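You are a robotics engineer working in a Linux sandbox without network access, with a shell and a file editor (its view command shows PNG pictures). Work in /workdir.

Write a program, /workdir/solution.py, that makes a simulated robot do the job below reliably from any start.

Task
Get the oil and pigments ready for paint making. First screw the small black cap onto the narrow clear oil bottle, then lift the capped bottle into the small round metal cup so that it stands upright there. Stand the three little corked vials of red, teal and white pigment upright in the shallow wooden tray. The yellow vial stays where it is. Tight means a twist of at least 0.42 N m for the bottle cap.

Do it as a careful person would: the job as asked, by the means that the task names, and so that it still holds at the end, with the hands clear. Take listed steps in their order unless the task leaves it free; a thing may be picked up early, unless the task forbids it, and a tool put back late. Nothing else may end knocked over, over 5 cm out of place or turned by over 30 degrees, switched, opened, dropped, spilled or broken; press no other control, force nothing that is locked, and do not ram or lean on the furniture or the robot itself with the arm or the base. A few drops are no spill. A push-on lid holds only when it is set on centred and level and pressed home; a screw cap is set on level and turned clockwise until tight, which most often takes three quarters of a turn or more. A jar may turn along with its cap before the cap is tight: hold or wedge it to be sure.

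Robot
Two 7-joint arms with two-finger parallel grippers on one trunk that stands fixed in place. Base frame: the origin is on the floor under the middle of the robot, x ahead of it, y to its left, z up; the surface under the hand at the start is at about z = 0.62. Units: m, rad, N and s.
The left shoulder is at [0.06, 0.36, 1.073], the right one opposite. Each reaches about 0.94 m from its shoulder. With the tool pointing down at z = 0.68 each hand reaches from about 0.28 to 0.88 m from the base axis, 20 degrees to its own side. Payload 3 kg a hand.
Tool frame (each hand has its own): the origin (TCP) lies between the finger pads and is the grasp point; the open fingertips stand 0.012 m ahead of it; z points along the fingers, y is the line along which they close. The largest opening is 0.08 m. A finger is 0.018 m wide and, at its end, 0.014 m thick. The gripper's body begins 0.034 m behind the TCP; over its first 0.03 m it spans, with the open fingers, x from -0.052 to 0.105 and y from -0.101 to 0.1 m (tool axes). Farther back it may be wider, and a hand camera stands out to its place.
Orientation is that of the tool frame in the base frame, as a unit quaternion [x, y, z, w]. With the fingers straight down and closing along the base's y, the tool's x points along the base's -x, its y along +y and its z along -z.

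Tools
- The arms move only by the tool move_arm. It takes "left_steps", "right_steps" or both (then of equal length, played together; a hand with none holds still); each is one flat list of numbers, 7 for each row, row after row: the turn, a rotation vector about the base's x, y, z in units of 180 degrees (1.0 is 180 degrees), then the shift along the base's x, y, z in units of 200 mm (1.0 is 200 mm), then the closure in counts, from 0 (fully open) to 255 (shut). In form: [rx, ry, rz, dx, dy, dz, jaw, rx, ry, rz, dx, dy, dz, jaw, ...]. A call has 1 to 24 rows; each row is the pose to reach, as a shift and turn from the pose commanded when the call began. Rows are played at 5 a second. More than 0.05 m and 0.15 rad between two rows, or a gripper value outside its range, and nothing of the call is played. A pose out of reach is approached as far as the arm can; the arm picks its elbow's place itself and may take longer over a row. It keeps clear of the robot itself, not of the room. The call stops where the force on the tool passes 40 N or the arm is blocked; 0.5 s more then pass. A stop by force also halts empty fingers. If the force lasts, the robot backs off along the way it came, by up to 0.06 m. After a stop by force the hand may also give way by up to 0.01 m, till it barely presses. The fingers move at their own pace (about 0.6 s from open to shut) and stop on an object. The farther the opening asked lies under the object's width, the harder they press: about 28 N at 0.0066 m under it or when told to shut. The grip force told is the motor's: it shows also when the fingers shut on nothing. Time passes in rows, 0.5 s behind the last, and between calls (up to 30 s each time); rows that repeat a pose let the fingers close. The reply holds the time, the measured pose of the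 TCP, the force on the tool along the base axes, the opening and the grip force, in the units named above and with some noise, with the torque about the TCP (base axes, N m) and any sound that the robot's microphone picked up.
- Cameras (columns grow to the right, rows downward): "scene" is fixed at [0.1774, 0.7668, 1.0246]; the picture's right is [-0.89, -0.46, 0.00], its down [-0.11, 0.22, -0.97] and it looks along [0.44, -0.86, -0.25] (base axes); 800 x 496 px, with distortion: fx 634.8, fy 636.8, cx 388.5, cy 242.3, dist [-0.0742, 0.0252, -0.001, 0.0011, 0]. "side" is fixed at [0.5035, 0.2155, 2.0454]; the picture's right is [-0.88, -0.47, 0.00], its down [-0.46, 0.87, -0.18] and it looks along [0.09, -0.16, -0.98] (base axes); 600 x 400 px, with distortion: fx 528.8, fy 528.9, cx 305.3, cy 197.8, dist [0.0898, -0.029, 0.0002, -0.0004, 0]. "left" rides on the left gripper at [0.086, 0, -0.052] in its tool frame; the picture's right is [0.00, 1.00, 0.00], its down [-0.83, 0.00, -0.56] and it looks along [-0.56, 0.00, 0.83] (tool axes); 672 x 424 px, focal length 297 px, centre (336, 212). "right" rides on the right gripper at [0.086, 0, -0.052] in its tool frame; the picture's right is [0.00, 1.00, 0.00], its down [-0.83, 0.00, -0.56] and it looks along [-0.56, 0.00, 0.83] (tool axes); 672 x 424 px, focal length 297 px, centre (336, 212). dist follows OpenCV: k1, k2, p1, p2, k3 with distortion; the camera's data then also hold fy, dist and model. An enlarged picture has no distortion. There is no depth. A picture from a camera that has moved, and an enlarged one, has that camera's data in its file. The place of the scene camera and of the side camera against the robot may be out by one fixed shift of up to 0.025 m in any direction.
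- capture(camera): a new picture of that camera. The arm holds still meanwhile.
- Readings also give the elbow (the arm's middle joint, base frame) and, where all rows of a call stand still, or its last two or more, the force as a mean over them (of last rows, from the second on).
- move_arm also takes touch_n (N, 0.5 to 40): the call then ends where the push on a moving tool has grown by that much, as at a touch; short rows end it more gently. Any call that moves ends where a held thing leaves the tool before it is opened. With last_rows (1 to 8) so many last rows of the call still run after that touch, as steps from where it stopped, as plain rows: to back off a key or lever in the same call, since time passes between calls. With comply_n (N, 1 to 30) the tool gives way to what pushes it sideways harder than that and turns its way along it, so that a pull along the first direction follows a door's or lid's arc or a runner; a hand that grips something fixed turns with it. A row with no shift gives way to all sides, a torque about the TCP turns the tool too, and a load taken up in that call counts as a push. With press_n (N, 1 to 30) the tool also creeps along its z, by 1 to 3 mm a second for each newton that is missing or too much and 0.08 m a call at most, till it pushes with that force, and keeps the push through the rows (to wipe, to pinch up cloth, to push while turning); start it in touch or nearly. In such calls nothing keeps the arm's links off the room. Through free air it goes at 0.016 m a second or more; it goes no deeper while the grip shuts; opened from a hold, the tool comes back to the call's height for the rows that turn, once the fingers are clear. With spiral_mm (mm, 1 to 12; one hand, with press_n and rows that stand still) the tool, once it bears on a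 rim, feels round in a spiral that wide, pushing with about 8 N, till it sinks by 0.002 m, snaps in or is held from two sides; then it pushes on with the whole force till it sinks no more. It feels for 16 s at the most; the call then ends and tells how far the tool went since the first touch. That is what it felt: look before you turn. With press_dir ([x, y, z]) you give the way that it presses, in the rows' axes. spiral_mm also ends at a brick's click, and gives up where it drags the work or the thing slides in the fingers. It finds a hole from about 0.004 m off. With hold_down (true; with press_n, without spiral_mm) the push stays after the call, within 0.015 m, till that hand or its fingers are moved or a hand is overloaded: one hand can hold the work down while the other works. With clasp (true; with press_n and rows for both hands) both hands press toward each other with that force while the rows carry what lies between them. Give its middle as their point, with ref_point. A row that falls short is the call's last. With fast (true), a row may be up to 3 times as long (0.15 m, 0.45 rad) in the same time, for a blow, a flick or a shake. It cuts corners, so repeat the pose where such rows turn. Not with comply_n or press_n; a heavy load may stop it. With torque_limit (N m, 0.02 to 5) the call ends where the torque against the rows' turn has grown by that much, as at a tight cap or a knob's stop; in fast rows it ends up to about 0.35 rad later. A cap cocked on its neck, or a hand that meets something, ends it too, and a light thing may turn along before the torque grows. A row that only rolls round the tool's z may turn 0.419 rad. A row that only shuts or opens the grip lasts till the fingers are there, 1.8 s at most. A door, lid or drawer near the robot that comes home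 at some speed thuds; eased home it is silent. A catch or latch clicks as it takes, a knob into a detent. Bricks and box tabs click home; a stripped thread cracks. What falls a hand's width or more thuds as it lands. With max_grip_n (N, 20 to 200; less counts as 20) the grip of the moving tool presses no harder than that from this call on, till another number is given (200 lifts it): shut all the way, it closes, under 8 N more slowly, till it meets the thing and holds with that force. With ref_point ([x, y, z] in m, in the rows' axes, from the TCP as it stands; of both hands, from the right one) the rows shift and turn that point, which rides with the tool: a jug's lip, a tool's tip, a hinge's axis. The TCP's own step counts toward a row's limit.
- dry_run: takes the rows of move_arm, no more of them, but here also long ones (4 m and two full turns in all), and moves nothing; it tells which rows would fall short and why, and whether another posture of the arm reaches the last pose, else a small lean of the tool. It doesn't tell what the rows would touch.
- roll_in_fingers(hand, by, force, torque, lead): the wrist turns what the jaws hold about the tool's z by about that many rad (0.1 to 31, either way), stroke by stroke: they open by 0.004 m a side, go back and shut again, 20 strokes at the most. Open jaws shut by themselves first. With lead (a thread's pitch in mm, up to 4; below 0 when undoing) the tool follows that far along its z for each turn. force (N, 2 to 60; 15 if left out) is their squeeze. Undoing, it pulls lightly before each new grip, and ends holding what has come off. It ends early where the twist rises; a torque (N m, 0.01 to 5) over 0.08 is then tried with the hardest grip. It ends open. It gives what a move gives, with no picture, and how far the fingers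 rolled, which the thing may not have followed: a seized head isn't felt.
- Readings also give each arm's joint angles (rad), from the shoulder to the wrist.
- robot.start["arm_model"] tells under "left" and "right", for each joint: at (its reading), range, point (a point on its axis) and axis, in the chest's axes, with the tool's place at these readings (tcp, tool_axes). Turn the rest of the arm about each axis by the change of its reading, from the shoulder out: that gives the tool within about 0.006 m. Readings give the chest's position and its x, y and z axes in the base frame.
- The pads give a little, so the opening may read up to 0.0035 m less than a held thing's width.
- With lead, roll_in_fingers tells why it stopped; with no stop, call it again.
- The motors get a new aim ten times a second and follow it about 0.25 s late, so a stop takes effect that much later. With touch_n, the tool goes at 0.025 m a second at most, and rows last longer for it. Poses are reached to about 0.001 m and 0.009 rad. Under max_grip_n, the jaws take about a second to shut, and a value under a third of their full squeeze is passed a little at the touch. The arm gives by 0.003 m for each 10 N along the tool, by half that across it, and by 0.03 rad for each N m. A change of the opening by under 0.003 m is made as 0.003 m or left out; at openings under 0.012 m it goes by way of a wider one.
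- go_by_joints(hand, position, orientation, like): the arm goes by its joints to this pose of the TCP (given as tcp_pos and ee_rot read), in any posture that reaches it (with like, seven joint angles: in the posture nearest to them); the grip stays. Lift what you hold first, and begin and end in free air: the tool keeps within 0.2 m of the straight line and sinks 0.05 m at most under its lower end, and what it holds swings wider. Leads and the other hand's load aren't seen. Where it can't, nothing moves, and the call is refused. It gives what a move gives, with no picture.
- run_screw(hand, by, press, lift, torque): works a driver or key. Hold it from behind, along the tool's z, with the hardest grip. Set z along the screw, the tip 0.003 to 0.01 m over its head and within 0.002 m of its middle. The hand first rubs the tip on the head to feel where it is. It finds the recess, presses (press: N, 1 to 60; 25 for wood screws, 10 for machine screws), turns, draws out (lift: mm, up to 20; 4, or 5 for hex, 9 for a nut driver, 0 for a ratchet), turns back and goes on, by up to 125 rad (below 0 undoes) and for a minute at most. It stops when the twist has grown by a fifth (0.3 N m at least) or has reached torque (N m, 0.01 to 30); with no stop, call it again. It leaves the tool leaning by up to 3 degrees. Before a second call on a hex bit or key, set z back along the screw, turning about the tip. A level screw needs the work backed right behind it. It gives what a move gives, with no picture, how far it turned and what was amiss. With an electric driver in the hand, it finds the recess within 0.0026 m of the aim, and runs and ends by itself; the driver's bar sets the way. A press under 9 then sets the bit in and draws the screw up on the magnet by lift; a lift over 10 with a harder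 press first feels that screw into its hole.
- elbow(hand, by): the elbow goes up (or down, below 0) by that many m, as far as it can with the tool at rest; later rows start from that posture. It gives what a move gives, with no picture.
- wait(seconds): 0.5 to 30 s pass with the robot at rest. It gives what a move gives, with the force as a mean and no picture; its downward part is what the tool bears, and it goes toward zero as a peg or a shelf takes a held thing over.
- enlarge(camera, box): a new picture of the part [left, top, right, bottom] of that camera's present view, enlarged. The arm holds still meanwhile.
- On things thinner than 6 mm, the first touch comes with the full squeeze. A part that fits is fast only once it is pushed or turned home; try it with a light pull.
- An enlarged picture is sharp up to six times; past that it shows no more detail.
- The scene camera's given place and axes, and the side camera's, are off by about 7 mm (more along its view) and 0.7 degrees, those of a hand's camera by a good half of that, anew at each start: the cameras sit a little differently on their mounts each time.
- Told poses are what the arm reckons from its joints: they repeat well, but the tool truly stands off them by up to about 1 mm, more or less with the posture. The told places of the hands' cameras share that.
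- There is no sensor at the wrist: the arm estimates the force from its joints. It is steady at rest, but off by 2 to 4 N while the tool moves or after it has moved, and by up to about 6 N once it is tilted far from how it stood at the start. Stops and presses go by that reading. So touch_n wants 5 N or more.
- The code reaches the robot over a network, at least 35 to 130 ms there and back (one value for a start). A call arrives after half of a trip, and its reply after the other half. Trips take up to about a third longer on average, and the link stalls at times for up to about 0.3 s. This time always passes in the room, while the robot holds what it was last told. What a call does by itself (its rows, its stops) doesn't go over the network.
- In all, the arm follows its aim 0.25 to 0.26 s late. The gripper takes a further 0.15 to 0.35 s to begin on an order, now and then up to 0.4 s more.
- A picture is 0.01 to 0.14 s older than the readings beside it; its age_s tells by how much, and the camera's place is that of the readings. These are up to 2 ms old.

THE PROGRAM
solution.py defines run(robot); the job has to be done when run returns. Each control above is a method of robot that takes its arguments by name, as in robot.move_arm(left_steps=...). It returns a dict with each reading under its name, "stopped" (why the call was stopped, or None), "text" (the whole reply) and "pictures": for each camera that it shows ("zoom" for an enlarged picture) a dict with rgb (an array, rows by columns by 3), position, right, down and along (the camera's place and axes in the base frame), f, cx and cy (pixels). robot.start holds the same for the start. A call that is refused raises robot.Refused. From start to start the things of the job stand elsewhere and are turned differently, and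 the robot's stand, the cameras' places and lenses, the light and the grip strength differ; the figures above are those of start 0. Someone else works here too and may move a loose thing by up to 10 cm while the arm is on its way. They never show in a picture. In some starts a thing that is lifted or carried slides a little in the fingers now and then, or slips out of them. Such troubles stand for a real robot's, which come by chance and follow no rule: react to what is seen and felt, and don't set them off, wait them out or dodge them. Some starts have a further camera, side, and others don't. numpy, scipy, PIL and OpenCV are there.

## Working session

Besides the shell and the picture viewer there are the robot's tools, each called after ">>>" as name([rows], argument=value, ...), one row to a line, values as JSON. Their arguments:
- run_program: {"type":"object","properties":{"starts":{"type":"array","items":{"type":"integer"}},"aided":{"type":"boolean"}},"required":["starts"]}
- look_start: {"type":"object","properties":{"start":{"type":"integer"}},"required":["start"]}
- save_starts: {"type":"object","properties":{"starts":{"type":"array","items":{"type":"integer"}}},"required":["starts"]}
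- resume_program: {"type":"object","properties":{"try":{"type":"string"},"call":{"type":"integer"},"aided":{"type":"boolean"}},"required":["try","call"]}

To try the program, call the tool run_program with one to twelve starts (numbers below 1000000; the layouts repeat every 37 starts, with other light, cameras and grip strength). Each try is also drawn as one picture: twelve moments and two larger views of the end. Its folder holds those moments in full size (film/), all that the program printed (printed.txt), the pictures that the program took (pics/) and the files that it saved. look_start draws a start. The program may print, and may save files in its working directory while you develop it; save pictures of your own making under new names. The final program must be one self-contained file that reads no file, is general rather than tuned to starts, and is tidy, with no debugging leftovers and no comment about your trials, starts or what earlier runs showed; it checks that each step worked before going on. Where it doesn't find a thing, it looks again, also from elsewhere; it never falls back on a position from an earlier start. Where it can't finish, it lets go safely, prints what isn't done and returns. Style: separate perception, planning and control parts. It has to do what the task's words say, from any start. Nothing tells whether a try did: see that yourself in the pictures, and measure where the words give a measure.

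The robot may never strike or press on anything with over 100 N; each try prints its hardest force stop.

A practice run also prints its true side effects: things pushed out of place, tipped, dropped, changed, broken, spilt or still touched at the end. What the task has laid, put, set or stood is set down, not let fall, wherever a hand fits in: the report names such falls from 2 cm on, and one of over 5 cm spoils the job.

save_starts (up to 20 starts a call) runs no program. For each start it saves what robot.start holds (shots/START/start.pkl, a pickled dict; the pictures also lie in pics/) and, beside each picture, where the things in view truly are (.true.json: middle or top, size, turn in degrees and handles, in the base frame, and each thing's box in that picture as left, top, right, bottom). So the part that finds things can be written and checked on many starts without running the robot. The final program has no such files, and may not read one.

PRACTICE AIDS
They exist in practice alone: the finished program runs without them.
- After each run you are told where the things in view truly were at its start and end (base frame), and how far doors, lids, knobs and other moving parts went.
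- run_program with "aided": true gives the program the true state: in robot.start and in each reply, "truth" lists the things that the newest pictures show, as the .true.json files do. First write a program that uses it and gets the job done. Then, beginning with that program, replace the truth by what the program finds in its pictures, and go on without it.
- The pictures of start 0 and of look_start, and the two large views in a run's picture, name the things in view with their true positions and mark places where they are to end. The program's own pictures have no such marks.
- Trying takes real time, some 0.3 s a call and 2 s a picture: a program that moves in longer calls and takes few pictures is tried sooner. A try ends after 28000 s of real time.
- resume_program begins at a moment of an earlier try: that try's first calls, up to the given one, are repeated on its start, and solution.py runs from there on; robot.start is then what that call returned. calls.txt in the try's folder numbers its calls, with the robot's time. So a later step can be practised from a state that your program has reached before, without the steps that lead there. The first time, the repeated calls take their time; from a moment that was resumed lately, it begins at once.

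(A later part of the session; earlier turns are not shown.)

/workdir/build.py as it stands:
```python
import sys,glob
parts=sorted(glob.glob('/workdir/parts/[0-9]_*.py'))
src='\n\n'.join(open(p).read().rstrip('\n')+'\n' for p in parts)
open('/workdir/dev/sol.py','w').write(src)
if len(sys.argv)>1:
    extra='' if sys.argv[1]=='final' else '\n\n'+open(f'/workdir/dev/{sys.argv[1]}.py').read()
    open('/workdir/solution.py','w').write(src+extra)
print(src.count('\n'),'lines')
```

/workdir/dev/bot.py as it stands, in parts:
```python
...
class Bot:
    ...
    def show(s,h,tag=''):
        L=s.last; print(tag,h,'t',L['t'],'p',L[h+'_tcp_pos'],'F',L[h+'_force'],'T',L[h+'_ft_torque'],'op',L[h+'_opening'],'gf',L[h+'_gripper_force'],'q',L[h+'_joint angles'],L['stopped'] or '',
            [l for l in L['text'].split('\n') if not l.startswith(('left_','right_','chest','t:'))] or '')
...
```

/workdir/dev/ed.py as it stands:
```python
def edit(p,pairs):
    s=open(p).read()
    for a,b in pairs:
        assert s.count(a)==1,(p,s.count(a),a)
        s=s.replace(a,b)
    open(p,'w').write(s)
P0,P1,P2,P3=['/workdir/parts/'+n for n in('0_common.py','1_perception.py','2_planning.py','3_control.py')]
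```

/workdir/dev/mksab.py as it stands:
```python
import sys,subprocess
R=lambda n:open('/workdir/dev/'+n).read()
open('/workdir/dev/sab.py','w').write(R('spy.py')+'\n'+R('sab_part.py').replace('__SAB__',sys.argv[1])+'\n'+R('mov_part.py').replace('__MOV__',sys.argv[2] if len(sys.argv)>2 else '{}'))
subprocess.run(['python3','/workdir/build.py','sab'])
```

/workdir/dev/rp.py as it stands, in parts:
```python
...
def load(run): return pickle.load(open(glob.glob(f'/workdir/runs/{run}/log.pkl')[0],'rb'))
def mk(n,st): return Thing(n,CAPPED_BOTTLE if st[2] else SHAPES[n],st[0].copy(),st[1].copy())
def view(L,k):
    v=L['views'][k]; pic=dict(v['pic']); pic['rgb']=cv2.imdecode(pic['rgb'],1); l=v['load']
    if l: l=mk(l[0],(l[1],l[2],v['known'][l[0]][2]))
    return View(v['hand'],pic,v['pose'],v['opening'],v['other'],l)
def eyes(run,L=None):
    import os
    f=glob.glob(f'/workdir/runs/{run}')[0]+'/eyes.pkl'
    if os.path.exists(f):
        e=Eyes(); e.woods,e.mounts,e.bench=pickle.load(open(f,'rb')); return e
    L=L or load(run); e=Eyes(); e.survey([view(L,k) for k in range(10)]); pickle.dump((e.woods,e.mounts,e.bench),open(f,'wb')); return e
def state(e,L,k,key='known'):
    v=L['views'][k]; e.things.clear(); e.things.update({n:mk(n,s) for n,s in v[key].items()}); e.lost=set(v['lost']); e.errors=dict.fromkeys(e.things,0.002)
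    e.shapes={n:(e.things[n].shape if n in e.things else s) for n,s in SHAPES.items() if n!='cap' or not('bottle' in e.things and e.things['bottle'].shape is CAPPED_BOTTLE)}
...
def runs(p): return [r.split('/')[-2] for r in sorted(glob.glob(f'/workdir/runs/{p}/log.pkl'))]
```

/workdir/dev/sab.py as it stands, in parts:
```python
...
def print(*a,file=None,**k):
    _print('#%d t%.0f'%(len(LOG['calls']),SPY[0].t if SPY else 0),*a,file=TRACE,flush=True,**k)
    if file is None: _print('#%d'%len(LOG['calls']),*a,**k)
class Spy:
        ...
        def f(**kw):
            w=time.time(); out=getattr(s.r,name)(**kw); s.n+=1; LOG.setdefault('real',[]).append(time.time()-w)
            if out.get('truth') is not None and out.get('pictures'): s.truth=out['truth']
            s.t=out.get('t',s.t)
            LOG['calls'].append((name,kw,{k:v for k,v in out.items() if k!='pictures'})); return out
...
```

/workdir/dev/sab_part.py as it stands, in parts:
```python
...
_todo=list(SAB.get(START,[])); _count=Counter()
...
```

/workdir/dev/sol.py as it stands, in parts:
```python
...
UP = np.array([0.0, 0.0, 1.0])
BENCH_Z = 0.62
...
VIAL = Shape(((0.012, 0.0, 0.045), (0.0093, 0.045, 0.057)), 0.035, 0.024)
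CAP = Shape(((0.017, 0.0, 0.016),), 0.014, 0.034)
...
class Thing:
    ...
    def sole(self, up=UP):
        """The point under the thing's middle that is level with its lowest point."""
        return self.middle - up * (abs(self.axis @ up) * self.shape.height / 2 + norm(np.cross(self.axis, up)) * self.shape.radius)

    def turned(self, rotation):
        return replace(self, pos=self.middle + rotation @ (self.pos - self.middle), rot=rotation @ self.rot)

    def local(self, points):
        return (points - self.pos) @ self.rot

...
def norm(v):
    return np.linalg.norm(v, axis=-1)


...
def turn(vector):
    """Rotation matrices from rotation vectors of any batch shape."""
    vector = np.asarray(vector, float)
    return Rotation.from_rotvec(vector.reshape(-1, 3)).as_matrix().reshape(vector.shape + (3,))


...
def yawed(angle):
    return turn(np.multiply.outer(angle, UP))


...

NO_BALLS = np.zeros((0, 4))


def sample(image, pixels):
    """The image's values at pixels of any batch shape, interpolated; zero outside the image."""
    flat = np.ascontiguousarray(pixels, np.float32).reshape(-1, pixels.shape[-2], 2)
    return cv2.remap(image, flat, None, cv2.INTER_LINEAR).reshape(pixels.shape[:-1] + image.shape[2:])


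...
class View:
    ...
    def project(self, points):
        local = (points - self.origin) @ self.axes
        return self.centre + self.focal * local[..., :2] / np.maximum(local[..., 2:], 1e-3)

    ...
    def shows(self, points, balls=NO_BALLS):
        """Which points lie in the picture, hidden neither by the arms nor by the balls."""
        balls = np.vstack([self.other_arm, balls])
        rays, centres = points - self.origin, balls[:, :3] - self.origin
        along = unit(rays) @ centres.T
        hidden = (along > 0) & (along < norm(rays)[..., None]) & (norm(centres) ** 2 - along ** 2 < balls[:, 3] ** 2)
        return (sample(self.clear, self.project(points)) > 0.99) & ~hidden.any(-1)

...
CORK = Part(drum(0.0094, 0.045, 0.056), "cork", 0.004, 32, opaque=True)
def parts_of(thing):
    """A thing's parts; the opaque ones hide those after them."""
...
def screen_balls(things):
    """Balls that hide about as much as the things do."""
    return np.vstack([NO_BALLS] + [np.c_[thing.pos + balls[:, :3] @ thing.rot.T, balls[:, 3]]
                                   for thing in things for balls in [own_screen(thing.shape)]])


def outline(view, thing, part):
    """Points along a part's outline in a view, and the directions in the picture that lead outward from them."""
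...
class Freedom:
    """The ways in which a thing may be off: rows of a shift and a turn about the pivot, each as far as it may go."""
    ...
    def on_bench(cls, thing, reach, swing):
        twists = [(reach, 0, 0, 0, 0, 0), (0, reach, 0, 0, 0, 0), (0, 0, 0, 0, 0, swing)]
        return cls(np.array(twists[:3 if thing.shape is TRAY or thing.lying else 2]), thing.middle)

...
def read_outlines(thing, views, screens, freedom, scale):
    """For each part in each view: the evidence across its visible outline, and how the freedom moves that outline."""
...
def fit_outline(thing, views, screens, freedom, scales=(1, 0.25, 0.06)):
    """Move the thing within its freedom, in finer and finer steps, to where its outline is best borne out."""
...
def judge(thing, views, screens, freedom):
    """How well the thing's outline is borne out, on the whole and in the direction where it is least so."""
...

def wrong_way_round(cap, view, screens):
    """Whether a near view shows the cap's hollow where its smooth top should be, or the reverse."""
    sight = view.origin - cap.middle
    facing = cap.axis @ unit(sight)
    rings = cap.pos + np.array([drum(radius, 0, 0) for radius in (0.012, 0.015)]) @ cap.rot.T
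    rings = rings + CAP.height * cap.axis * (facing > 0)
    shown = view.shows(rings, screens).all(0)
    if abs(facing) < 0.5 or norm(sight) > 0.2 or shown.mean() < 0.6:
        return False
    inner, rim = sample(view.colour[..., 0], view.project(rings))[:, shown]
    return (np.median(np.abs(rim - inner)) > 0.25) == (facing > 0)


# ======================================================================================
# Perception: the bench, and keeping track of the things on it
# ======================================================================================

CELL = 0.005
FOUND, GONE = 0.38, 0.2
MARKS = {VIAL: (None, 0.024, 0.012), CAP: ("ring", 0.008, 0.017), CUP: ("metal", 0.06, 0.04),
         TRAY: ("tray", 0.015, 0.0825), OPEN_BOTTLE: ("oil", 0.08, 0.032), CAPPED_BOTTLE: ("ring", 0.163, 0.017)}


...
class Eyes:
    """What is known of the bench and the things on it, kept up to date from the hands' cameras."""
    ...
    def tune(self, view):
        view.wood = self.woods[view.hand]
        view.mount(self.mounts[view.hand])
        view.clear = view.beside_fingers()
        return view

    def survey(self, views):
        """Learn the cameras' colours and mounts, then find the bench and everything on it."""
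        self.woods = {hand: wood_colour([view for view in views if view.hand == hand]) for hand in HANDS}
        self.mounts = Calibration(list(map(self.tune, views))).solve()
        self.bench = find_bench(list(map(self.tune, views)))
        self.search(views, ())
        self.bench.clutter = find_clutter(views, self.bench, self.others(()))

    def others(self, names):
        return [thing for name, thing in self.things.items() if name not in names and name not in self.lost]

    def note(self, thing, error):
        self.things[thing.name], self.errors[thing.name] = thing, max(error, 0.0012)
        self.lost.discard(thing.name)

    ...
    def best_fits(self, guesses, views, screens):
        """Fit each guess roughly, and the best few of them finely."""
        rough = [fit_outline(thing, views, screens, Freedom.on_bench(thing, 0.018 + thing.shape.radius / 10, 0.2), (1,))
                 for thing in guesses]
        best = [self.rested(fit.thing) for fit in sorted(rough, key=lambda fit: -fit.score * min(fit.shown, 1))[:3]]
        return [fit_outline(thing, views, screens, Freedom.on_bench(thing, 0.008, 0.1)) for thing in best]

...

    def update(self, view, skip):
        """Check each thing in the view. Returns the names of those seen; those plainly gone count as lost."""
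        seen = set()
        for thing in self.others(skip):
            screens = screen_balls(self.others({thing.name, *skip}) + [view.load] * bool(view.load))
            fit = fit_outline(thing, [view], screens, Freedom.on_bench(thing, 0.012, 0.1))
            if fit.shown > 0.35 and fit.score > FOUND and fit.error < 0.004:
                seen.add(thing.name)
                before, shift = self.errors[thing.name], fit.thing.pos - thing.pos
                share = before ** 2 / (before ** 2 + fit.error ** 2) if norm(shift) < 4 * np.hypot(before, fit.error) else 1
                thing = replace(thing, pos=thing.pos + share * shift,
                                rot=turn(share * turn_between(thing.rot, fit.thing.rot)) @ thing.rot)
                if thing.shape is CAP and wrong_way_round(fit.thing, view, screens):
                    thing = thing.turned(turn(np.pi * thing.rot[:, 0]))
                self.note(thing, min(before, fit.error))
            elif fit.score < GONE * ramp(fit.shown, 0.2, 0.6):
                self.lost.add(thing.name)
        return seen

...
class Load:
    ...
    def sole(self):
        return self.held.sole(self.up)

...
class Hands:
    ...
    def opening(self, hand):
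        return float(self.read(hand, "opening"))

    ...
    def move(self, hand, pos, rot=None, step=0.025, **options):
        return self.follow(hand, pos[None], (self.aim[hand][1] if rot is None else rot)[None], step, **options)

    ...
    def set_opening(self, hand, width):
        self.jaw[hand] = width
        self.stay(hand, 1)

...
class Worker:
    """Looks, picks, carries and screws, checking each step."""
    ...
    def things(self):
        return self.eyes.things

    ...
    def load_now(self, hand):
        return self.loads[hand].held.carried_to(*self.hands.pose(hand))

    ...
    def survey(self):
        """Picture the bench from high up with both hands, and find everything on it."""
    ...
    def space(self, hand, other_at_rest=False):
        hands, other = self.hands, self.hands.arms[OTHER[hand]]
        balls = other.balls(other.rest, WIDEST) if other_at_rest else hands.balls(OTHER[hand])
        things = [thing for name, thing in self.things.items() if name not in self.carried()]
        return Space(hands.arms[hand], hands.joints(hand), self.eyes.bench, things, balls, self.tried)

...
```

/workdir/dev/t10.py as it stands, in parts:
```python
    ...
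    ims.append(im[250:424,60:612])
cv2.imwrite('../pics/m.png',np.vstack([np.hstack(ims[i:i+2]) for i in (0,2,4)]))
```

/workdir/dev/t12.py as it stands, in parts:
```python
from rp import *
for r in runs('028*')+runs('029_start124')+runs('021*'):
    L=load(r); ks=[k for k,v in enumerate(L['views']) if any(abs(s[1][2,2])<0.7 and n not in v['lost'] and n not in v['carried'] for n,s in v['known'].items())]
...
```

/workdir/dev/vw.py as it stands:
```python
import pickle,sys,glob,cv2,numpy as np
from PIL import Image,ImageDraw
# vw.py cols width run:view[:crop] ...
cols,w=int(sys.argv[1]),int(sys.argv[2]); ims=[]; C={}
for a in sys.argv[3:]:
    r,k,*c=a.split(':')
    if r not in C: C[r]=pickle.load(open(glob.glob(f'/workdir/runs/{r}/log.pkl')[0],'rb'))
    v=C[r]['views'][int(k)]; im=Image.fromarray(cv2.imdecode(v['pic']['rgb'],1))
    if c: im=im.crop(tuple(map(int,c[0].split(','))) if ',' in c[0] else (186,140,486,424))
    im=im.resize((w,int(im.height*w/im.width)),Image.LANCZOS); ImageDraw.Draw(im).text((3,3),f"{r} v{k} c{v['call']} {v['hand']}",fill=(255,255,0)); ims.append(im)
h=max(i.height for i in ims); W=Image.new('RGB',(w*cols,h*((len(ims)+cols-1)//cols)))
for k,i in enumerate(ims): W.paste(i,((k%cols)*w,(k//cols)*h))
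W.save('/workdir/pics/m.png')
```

```bash
cd /workdir/dev; cat > t13.py <<'E'
from rp import *
ims=[]
for r,k in [('028_start18',k) for k in (61,65,69,81,85)]+[('021_start17',25),('029_start124',35),('028_start19',43)]:
    L=load(r); e=eyes(r,L); state(e,L,k); v=e.tune(view(L,k)); skip=L['views'][k]['carried']
    t=[t for t in e.others(skip) if t.lying][0]; sc=screen_balls(e.others({t.name,*skip}))
    g=max(e.best_fits([t.turned(R) for R in yawed(np.radians(np.arange(0,360,20.)))],[v],sc),key=lambda f:f.score).thing
    h=g.turned(yawed(np.pi)); h=replace(h,pos=h.pos+0.012*h.axis); h=fit_outline(h,[v],sc,Freedom.on_bench(h,0.004,0.05)).thing
    col=[]
    for x in (g,h):
        im=cv2.imdecode(L['views'][k]['pic']['rgb'],1)[...,::-1]; c=v.project(x.middle).astype(int); S=3; x0,y0=max(c[0]-70,0),max(c[1]-70,0)
        im=cv2.resize(cv2.copyMakeBorder(im,0,140,0,140,0)[y0:y0+140,x0:x0+140],None,fx=S/2,fy=S/2,interpolation=cv2.INTER_CUBIC); im=np.clip(im*1.5,0,255).astype(np.uint8)
        fr=Freedom.on_bench(x,0.008,0.1); rd=list(read_outlines(x,[v],sc,fr,0.0))
        for p in parts_of(x):
            for q in v.project(outline(v,x,p)[0]): cv2.circle(im,tuple(((q-(x0,y0)+.5)*S/2).astype(int)),0,(0,255,0),-1)
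        print(r,k,'%.2f'%judge(x,[v],sc,fr).score,[(len(ev),round(float(ev[:,1:-1].max(1).mean()),2)) for ev,_ in rd])
        col.append(im)
    ims.append(np.vstack(col))
cv2.imwrite('../pics/m.png',np.hstack(ims))
E
OMP_NUM_THREADS=1 OPENBLAS_NUM_THREADS=1 timeout 560 python3 t13.py
```

```text
028_start18 61 0.70 [(32, 0.69), (10, 0.47), (47, 0.95)]
028_start18 61 0.44 [(32, 0.22), (15, 0.77), (56, 0.82)]
028_start18 65 0.75 [(32, 0.45), (10, 0.68), (56, 0.97)]
028_start18 65 0.68 [(32, 0.34), (11, 0.92), (56, 0.97)]
028_start18 69 0.59 [(32, 0.49), (10, 0.21), (49, 0.94)]
028_start18 69 0.57 [(32, 0.27), (12, 0.88), (56, 0.87)]
028_start18 81 0.60 [(32, 0.5), (10, 0.25), (49, 0.94)]
028_start18 81 0.56 [(32, 0.25), (12, 0.88), (56, 0.86)]
028_start18 85 0.73 [(32, 0.69), (10, 0.66), (43, 0.98)]
028_start18 85 0.30 [(32, 0.12), (16, 0.72), (56, 0.75)]
021_start17 25 0.56 [(32, 0.88), (10, 0.36), (44, 0.48)]
021_start17 25 0.16 [(32, 0.0), (16, 0.45), (56, 0.39)]
029_start124 35 0.80 [(32, 0.87), (10, 0.68), (43, 0.81)]
029_start124 35 0.25 [(32, 0.03), (16, 0.63), (56, 0.57)]
028_start19 43 0.84 [(32, 0.67), (11, 0.68), (56, 0.98)]
028_start19 43 0.56 [(32, 0.08), (11, 0.85), (56, 0.97)]
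```

View /workdir/pics/m.png

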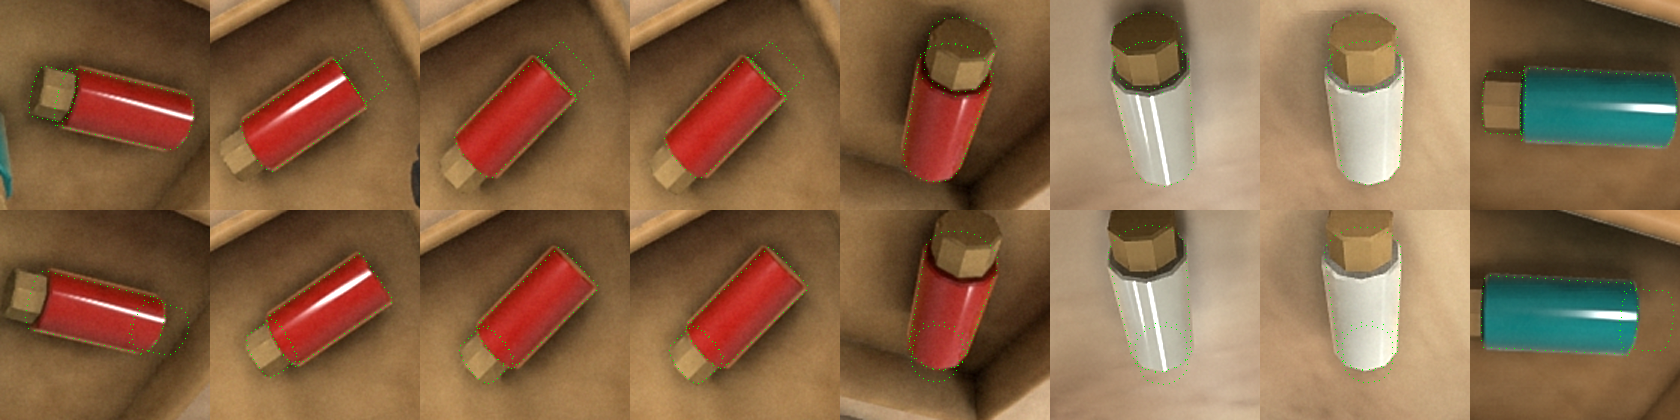

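```bash
cd /workdir/dev; cat > e3.py <<'E'
from ed import *
edit(P1,[('''def wrong_way_round(cap, view, screens):
    """Whether a near view shows the cap's hollow where its smooth top should be, or the reverse."""
''','''def end_for_end(thing):
    """The cap or the lying vial the other way round, with its body in the same place."""
    if thing.shape is CAP:
        return thing.turned(turn(np.pi * thing.rot[:, 0]))
    return replace(thing, pos=thing.pos + VIAL.stack[0][2] * thing.axis, rot=yawed(np.pi) @ thing.rot)


def cork_contrast(vial, view, screens):
    """How plainly the free end of the vial's cork stands out in the view; NaN where it doesn't show."""
    points, outward = outline(view, vial, CORK)
    shown = view.shows(points, screens) & (vial.local(points)[:, 2] > VIAL.stack[1][1] + 0.003)
    inner, outer = (sample(view.colour, view.project(points) + pixels * outward) for pixels in (-3, 3))
    return np.median(norm(inner - outer)[shown]) if shown.sum() > 6 else np.nan


def wrong_way_round(thing, view, screens):
    """Whether a near view shows that the cap, or a lying vial, has its ends the other way round."""
    if thing.shape is VIAL and thing.lying and norm(view.origin - thing.middle) < 0.25:
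        return cork_contrast(end_for_end(thing), view, screens) > 1.4 * cork_contrast(thing, view, screens) + 0.02
    return thing.shape is CAP and shows_other_face(thing, view, screens)


def shows_other_face(cap, view, screens):
    """Whether a near view shows the cap's hollow where its smooth top should be, or the reverse."""
'''),
("""            fit = fit_outline(thing, [view], screens, Freedom.on_bench(thing, 0.012, 0.1))
""","""            fit = self.refit(thing, view, screens)
"""),
("""                if thing.shape is CAP and wrong_way_round(fit.thing, view, screens):
                    thing = thing.turned(turn(np.pi * thing.rot[:, 0]))
                self.note(thing, min(before, fit.error))
""","""                self.note(end_for_end(thing) if wrong_way_round(fit.thing, view, screens) else thing, min(before, fit.error))
"""),
("""    def update(self, view, skip):
""","""    def refit(self, thing, view, screens):
        \"\"\"Fit the thing where it was. A fallen thing that fits badly in a near view is tried in every heading.\"\"\"
        fit = fit_outline(thing, [view], screens, Freedom.on_bench(thing, 0.012, 0.1))
        if not thing.lying or fit.score > 0.55 or fit.shown < 0.6 or norm(view.origin - thing.middle) > 0.25:
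            return fit
        others = self.best_fits([thing.turned(yawed(angle)) for angle in np.radians(np.arange(0, 360, 20))], [view], screens)
        return max([other for other in others if other.shown > 0.6 and other.score > fit.score + 0.1],
                   key=lambda other: other.score, default=fit)

    def update(self, view, skip):
""")])
E
python3 e3.py; cd ..; python3 build.py; cd dev; cat > t12.py <<'E'
from rp import *
for r in runs('028*')+runs('029_start124')+runs('021*'):
    L=load(r); ks=[k for k,v in enumerate(L['views']) if any(abs(s[1][2,2])<0.7 and n not in v['lost'] and n not in v['carried'] for n,s in v['known'].items())]
    if not ks: continue
    e=eyes(r,L)
    for k in ks:
        state(e,L,k); v=e.tune(view(L,k)); skip=L['views'][k]['carried']
        for t in e.others(skip):
            if not t.lying or t.shape is not VIAL or norm(v.origin-t.middle)>0.25: continue
            sc=screen_balls(e.others({t.name,*skip})+[v.load]*bool(v.load)); f=e.refit(t,v,sc)
            a,b=cork_contrast(f.thing,v,sc),cork_contrast(end_for_end(f.thing),v,sc); seen=e.update(v,skip); n=e.things[t.name]
            print(r,k,t.name,'fit %.2f sh %.2f'%(f.score,f.shown),'cork %.3f rev %.3f'%(a,b),t.name in seen,t.name in e.lost,n.middle,n.axis,flush=True)
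E
OMP_NUM_THREADS=1 OPENBLAS_NUM_THREADS=1 timeout 560 python3 t12.py
```

```text
2085 lines
028_start10 43 red fit 0.85 sh 0.69 cork nan rev 0.067 True False [ 0.755 -0.138  0.637] [-0.993 -0.117  0.   ]
028_start10 44 red fit 0.08 sh 0.14 cork nan rev 0.631 False False [ 0.755 -0.138  0.637] [-0.993 -0.122  0.   ]
028_start18 57 red fit 0.51 sh 0.85 cork 0.156 rev nan True False [ 0.725 -0.111  0.637] [0.463 0.886 0.   ]
028_start18 58 red fit 0.29 sh 0.14 cork nan rev nan False False [ 0.713 -0.117  0.637] [-0.764 -0.646  0.   ]
028_start18 61 red fit 0.70 sh 0.86 cork 0.266 rev 0.097 True False [ 0.719 -0.121  0.637] [-0.291 -0.957  0.   ]
028_start18 62 red fit 0.69 sh 0.83 cork 0.162 rev 0.082 True False [ 0.719 -0.121  0.637] [-0.33  -0.944  0.   ]
028_start18 65 red fit 0.75 sh 0.94 cork 0.029 rev 0.194 True False [ 0.72  -0.12   0.637] [-0.244 -0.97   0.   ]
028_start18 69 red fit 0.59 sh 0.88 cork 0.037 rev 0.156 True False [ 0.718 -0.122  0.637] [-0.097 -0.995  0.   ]
028_start18 73 red fit 0.55 sh 0.96 cork 0.178 rev 0.033 True False [ 0.718 -0.121  0.637] [-0.081 -0.997  0.   ]
028_start18 77 red fit 0.57 sh 0.96 cork 0.150 rev 0.037 True False [ 0.717 -0.122  0.637] [-0.087 -0.996  0.   ]
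028_start18 81 red fit 0.60 sh 0.88 cork 0.041 rev 0.142 True False [ 0.717 -0.122  0.637] [-0.095 -0.996  0.   ]
028_start18 85 red fit 0.58 sh 0.83 cork 0.250 rev 0.167 True False [ 0.717 -0.122  0.637] [ 0.102 -0.995  0.   ]
028_start18 86 red fit 0.53 sh 0.69 cork 0.305 rev 0.150 True False [ 0.716 -0.123  0.637] [ 0.111 -0.994  0.   ]
028_start19 43 teal fit 0.84 sh 0.95 cork 0.218 rev 0.032 True False [ 0.779 -0.086  0.637] [ 0.137 -0.991  0.   ]
028_start19 44 teal fit 0.70 sh 0.53 cork 0.083 rev nan True False [ 0.779 -0.086  0.637] [ 0.121 -0.993  0.   ]
028_start19 46 teal fit 0.80 sh 0.95 cork 0.339 rev 0.016 True False [ 0.592 -0.068  0.632] [ 0.182 -0.983  0.   ]
028_start19 47 teal fit 0.83 sh 0.81 cork 0.284 rev 0.057 True False [ 0.591 -0.068  0.632] [ 0.179 -0.984  0.   ]
028_start19 48 teal fit 0.82 sh 0.68 cork 0.547 rev 0.215 True False [ 0.592 -0.069  0.632] [ 0.181 -0.983  0.   ]
028_start22 53 red fit 0.87 sh 0.68 cork nan rev 0.427 True False [ 0.708 -0.111  0.637] [ 1.    -0.013  0.   ]
028_start22 54 red fit 0.29 sh 0.21 cork nan rev 0.244 False False [ 0.696 -0.111  0.637] [-1.     0.015  0.   ]
029_start124 35 white fit 0.78 sh 0.81 cork 0.273 rev 0.064 True False [ 0.502 -0.204  0.632] [-0.428 -0.904  0.   ]
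029_start124 36 white fit 0.86 sh 0.69 cork 0.463 rev 0.208 True False [ 0.502 -0.205  0.632] [-0.431 -0.902  0.   ]
021_start17 25 white fit 0.56 sh 0.83 cork 0.445 rev 0.038 True False [ 0.718 -0.187  0.632] [ 0.979 -0.205 -0.   ]
021_start17 26 white fit 0.54 sh 0.70 cork 0.575 rev 0.219 True False [ 0.719 -0.186  0.632] [ 0.967 -0.255 -0.   ]
021_start20 61 white fit 0.71 sh 0.83 cork 0.362 rev 0.053 True False [ 0.752 -0.338  0.632] [0.892 0.451 0.   ]
021_start20 62 white fit 0.59 sh 0.71 cork 0.435 rev 0.163 True False [ 0.752 -0.337  0.632] [0.904 0.428 0.   ]
021_start25 40 white fit 0.78 sh 0.81 cork 0.211 rev 0.046 True False [ 0.558 -0.425  0.632] [-0.381  0.925  0.   ]
021_start25 41 white fit 0.66 sh 0.69 cork 0.350 rev 0.124 True False [ 0.558 -0.425  0.632] [-0.382  0.924  0.   ]
```

```bash
cd /workdir/dev; sed -i "s/for r,k in .*/for r,k in [('028_start22',53),('028_start10',43),('028_start19',44),('028_start18',57),('028_start18',62)]:/" t13.py; sed -i 's/fx=S\/2,fy=S\/2/fx=S\/2,fy=S\/2/; s/S=3;/S=5;/' t13.py; OMP_NUM_THREADS=1 python3 t13.py
```

```text
028_start22 53 0.86 [(19, 0.75), (9, 0.76), (43, 0.97)]
028_start22 53 0.31 [(32, 0.15), (16, 0.8), (56, 0.76)]
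028_start10 43 0.85 [(19, 0.77), (10, 0.7), (43, 0.96)]
028_start10 43 0.30 [(32, 0.08), (16, 0.75), (56, 0.74)]
028_start19 44 0.76 [(18, 0.63), (6, 0.67), (29, 0.96)]
028_start19 44 0.61 [(8, 0.05), (6, 0.83), (29, 0.96)]
028_start18 57 0.96 [(39, 0.96)]
028_start18 57 0.55 [(32, 0.24), (16, 0.73), (39, 0.94)]
028_start18 62 0.69 [(32, 0.59), (9, 0.5), (45, 0.93)]
028_start18 62 0.36 [(32, 0.16), (16, 0.76), (56, 0.74)]
```

View /workdir/pics/m.png

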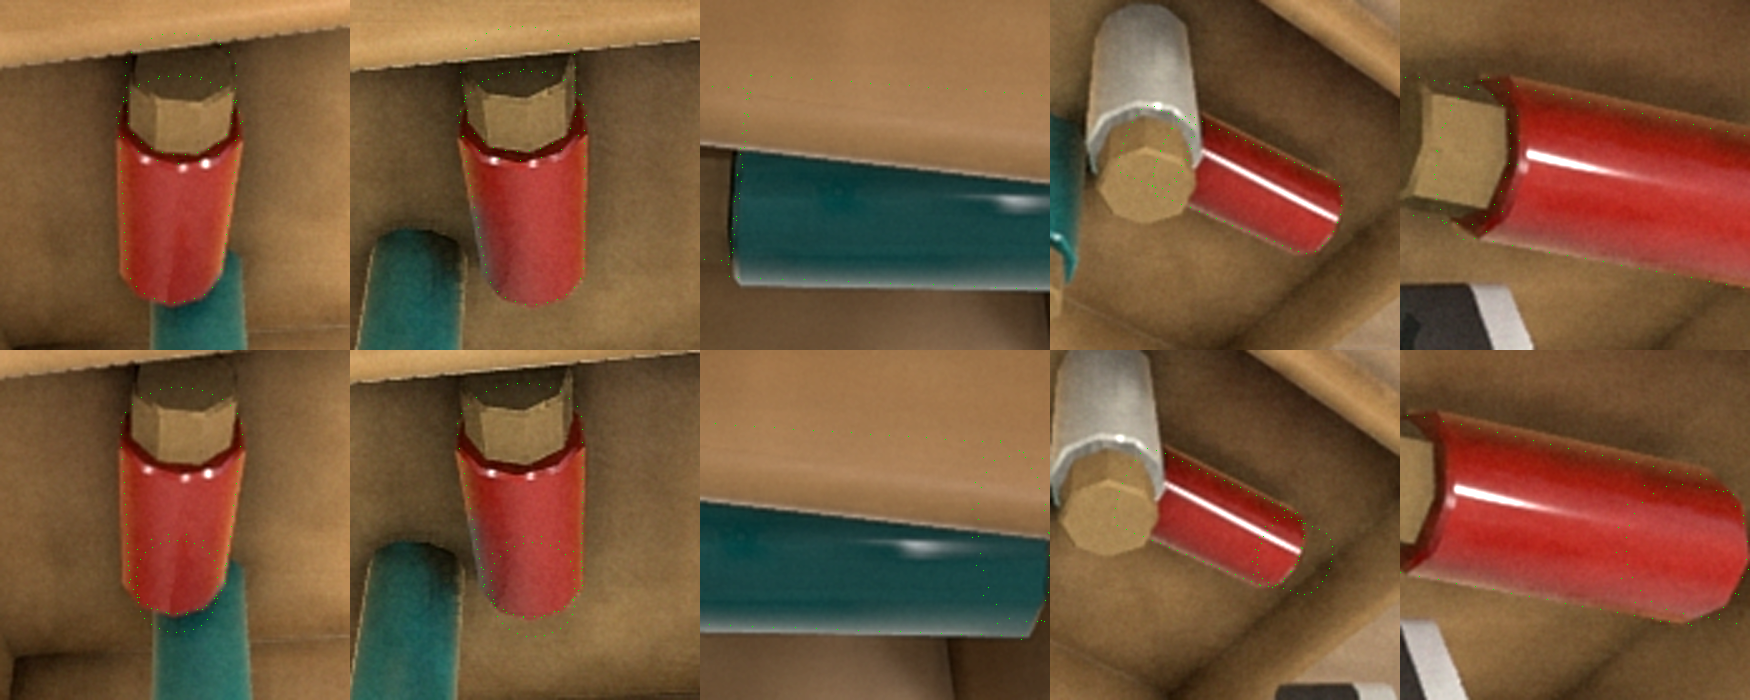

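```bash
cd /workdir/dev; cat > e4.py <<'E'
from ed import *
edit(P1,[('''def wrong_way_round(thing, view, screens):
    """Whether a near view shows that the cap, or a lying vial, has its ends the other way round."""
    if thing.shape is VIAL and thing.lying and norm(view.origin - thing.middle) < 0.25:
        return cork_contrast(end_for_end(thing), view, screens) > 1.4 * cork_contrast(thing, view, screens) + 0.02
    return thing.shape is CAP and shows_other_face(thing, view, screens)


''',''),
('''    return (np.median(np.abs(rim - inner)) > 0.25) == (facing > 0)
''','''    return (np.median(np.abs(rim - inner)) > 0.25) == (facing > 0)


def wrong_way_round(fit, view, screens):
    """Whether a near view shows that the cap, or a lying vial, has its ends the other way round."""
    thing = fit.thing
    if thing.shape is VIAL and thing.lying and norm(view.origin - thing.middle) < NEAR_VIEW:
        other = fit_outline(end_for_end(thing), [view], screens, Freedom.on_bench(thing, 0.004, 0.05))
        return (other.score > fit.score - 0.15
                and cork_contrast(other.thing, view, screens) > 2 * cork_contrast(thing, view, screens) + 0.02)
    return thing.shape is CAP and shows_other_face(thing, view, screens)
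'''),
("wrong_way_round(fit.thing, view, screens) else","wrong_way_round(fit, view, screens) else"),
("norm(view.origin - thing.middle) > 0.25:","norm(view.origin - thing.middle) > NEAR_VIEW:"),
("""NO_BALLS = np.zeros((0, 4))
""","""NO_BALLS = np.zeros((0, 4))
NEAR_VIEW = 0.25
""")])
E
python3 e4.py; cd ..; python3 build.py; cd dev; OMP_NUM_THREADS=1 OPENBLAS_NUM_THREADS=1 timeout 560 python3 t12.py | cut -d' ' -f1,2,12- | head -22; ls; sed -n 1,30p t6.py
```

```text
2089 lines
028_start10 43 True False [ 0.755 -0.138  0.637] [-0.993 -0.117  0.   ]
028_start10 44 False False [ 0.755 -0.138  0.637] [-0.993 -0.122  0.   ]
028_start18 57 True False [ 0.725 -0.111  0.637] [0.463 0.886 0.   ]
028_start18 58 False False [ 0.713 -0.117  0.637] [-0.764 -0.646  0.   ]
028_start18 61 True False [ 0.719 -0.121  0.637] [-0.291 -0.957  0.   ]
028_start18 62 True False [ 0.719 -0.121  0.637] [-0.33  -0.944  0.   ]
028_start18 65 True False [ 0.72  -0.12   0.637] [-0.244 -0.97   0.   ]
028_start18 69 True False [ 0.718 -0.122  0.637] [-0.097 -0.995  0.   ]
028_start18 73 True False [ 0.718 -0.121  0.637] [-0.081 -0.997  0.   ]
028_start18 77 True False [ 0.717 -0.122  0.637] [-0.087 -0.996  0.   ]
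028_start18 81 True False [ 0.717 -0.122  0.637] [-0.095 -0.996  0.   ]
028_start18 85 True False [ 0.717 -0.122  0.637] [ 0.102 -0.995  0.   ]
028_start18 86 True False [ 0.716 -0.123  0.637] [ 0.111 -0.994  0.   ]
028_start19 43 True False [ 0.779 -0.086  0.637] [ 0.137 -0.991  0.   ]
028_start19 44 True False [ 0.779 -0.086  0.637] [ 0.121 -0.993  0.   ]
028_start19 46 True False [ 0.592 -0.068  0.632] [ 0.182 -0.983  0.   ]
028_start19 47 True False [ 0.591 -0.068  0.632] [ 0.179 -0.984  0.   ]
028_start19 48 True False [ 0.592 -0.069  0.632] [ 0.181 -0.983  0.   ]
028_start22 53 True False [ 0.696 -0.111  0.637] [-1.     0.013  0.   ]
028_start22 54 False False [ 0.696 -0.111  0.637] [-1.     0.015  0.   ]
029_start124 35 True False [ 0.502 -0.204  0.632] [-0.428 -0.904  0.   ]
029_start124 36 True False [ 0.502 -0.205  0.632] [-0.431 -0.902  0.   ]
__pycache__
a.py
a.txt
aided.py
aided_spy.py
b.txt
bot.py
c.txt
cal0.py
cal1.py
calls.py
col.py
data.py
draw.py
e1.py
e2.py
e3.py
e4.py
ed.py
exp1.py
geo.py
kin.py
lay.py
mksab.py
mov_part.py
p1.py
p10.py
p11.py
p2.py
p3.py
p4.py
p5.py
p6.py
p7.py
p8.py
p9.py
q1.py
q2.py
q3.py
q4.py
q5.py
q6.py
rp.py
s1.py
sab.py
sab_part.py
sol.py
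sol_old.py
spy.py
sum.py
t1.py
t10.py
t11.py
t12.py
t13.py
t2.py
t3.py
t4.py
t5.py
t6.py
t7.py
t8.py
t9.py
vw.py
from rp import *
import re
out=[]
for r in runs(sys.argv[1]):
    L=load(r); e=eyes(r,L); T=open(f'/workdir/runs/{r}/trace.txt').read().splitlines()
    downs=[int(l.split()[0][1:]) for l in T if 'set_down' in l]
    for k in range(10,len(L['views'])):
        V=L['views'][k]; v=e.tune(view(L,k)); state(e,L,k)
        for t in e.others(V['carried']):
            sc=screen_balls(e.others({t.name,*V['carried']})+[v.load]*bool(v.load)); f=fit_outline(t,[v],sc,Freedom.on_bench(t,0.012,0.1))
            out.append((r,k,t.name,f.shown,f.score,f.error,V['call'] in downs,V['load'] and V['load'][0],norm(v.origin-t.middle)))
pickle.dump(out,open(f'/tmp/t6_{sys.argv[2]}.pkl','wb'))
```

```bash
cd /workdir/dev; cat >> sab_part.py <<'E'
_stretches=stretches; W=[]
_winit=Worker.__init__
def winit(self,r): _winit(self,r); W.append(self)
Worker.__init__=winit
def stretches(space,load,pos,rot):
    pieces=list(_stretches(space,load,pos,rot))
    for k,piece in enumerate(pieces):
        for x in _todo:
            if load.held.shape is VIAL and x[0]=='vial' and x[4]==_count['vial'] and (x[1]=='hang' and k==1 or x[1]=='hang0'):
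                _todo.remove(x); H=W[0].hands; hand=space.arm.hand; p,r=H.aim[hand]; d=W[0].load_now(hand).sole()[2]-BENCH_Z
                H.move(hand,p-(d-0.0005)*UP,r,0.005); H.set_opening(hand,0.034); H.move(hand,p-(d-x[3])*UP,r,0.01); H.set_opening(hand,0.0)
                H.move(hand,p+max(0,x[3]-d)*UP,r,0.01); print('SAB hangs',H.opening(hand))
        yield piece
E
cat > t14.py <<'E'
from rp import *
import os
for r in runs(sys.argv[1]):
    L=load(r); e=Eyes(); e.survey([view(L,k) for k in range(10)]); K=L['views'][10]['known']
    print(r,e.lost,'max diff %.1f'%max(1e3*norm(e.things[n].middle-mk(n,K[n]).middle) for n in e.things),len(e.bench.clutter),e.bench.fan is not None,end=' | ')
    for k in range(10,len(L['views'])):
        V=L['views'][k]; v=e.tune(view(L,k)); state(e,L,k); lost=set(e.lost); seen=e.update(v,V['carried']); old=V.get('after') and {n:mk(n,s) for n,s in V['after'].items()}
        if e.lost-lost: print('v%d lost'%k,e.lost-lost,end=' ')
        for n in seen:
            if old and n in old and norm(old[n].middle-e.things[n].middle)>0.003: print('v%d %s %.1f'%(k,n,1e3*norm(old[n].middle-e.things[n].middle)),end=' ')
    print(flush=True)
E
export OMP_NUM_THREADS=1 OPENBLAS_NUM_THREADS=1; timeout 570 python3 t14.py '029*' > a.txt & timeout 570 python3 t14.py '023*' > b.txt; wait; cat a.txt b.txt
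```

```text
029_start113 set() max diff 0.1 2 True | v42 lost {'tray'} v43 lost {'teal'} 
029_start114 set() max diff 0.7 2 True | 
029_start115 set() max diff 0.1 2 True | 
029_start116 set() max diff 0.0 1 True | 
029_start117 set() max diff 0.0 2 True | 
029_start118 set() max diff 0.0 2 True | 
029_start119 set() max diff 0.5 1 True | 
029_start120 set() max diff 0.3 1 True | 
029_start121 set() max diff 0.0 2 True | 
029_start122 set() max diff 0.3 2 True | 
029_start123 set() max diff 0.0 2 True | 
029_start124 set() max diff 0.0 3 True | 
023_start101 set() max diff 0.0 2 True | v39 lost {'cup'} 
023_start102 set() max diff 0.0 1 True | 
023_start103 set() max diff 0.3 1 True | v35 white 3.2 
023_start104 set() max diff 0.0 2 True | 
023_start105 set() max diff 0.3 1 True | v14 lost {'bottle'} 
023_start106 set() max diff 0.7 3 True | 
023_start107 set() max diff 0.1 1 True | v33 lost {'cup'} 
023_start108 set() max diff 0.6 1 True | 
023_start109 set() max diff 0.5 2 True | 
023_start110 set() max diff 0.8 2 True | v26 lost {'cup'} 
023_start111 set() max diff 0.0 1 True | 
023_start112 set() max diff 0.5 3 True | 
```

```bash
cd /workdir; grep -n "lost" runs/023_start101/trace.txt runs/023_start107/trace.txt runs/023_start110/trace.txt runs/023_start105/trace.txt; python3 dev/vw.py 4 450 023_start101:39 023_start107:33 023_start110:26 023_start105:14
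```

```text
runs/023_start101/trace.txt:18:#142 t260   v39 lost red
runs/023_start110/trace.txt:9:#90 t172   v26 lost cup
runs/023_start105/trace.txt:4:#30 t70   v14 lost bottle
```

View /workdir/pics/m.png

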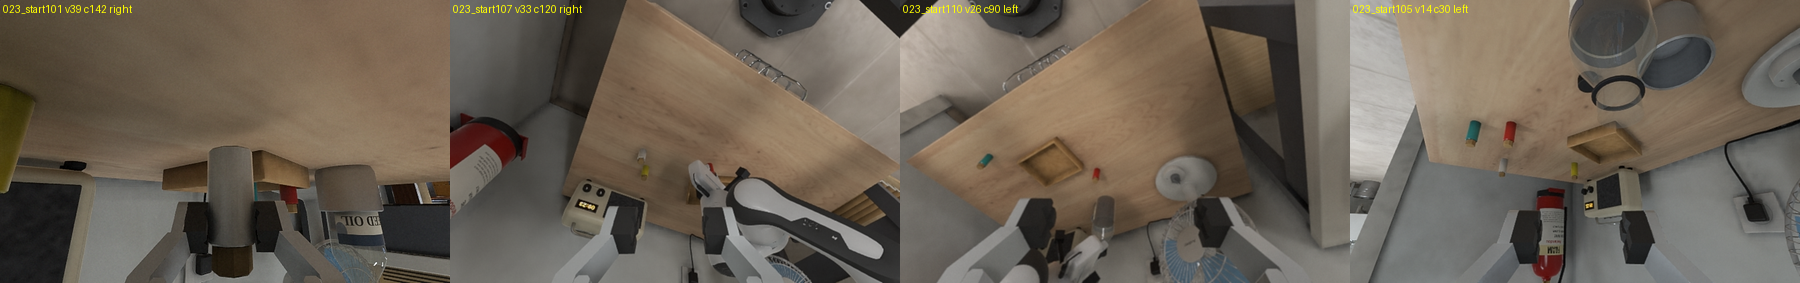

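```bash
cd /workdir; sed -n 5,16p runs/023_start110/trace.txt; python3 dev/mksab.py "{2:[('vial','hang',0,0.03,1),('vial','hang0',0,0.03,3)],18:[('cap','start',40,0.12,1),('vial','end',35,0.02,3)],10:[('capped','start',40,0.005,1),('vial','hang',0,0.028,2)],17:[('capped','start',40,0.005,1)],19:[('cap','start',75,0.04,1),('vial','end',40,0.02,1)]}"
```

```text
#41 t85 pick cap right tilt0 [0.61  0.11  0.634] c0.1
#57 t108    height -0.2
#57 t108 screw_cap right
#80 t156 pick bottle right tilt45 [0.522 0.287 0.784] c1.8
#90 t172   v26 lost cup
#90 t172 Trouble: the cup is not to be seen where it was
#90 t172 put_aside right
#94 t176 set_down right [0.792 0.077 0.62 ]
#96 t180    height 0.0
#102 t189 overview
#104 t189   v32 cup found [ 0.875 -0.017  0.65 ] [0. 0. 1.]
#104 t189 pick bottle right tilt45 [0.792 0.078 0.784] c1.8
2089 lines
```

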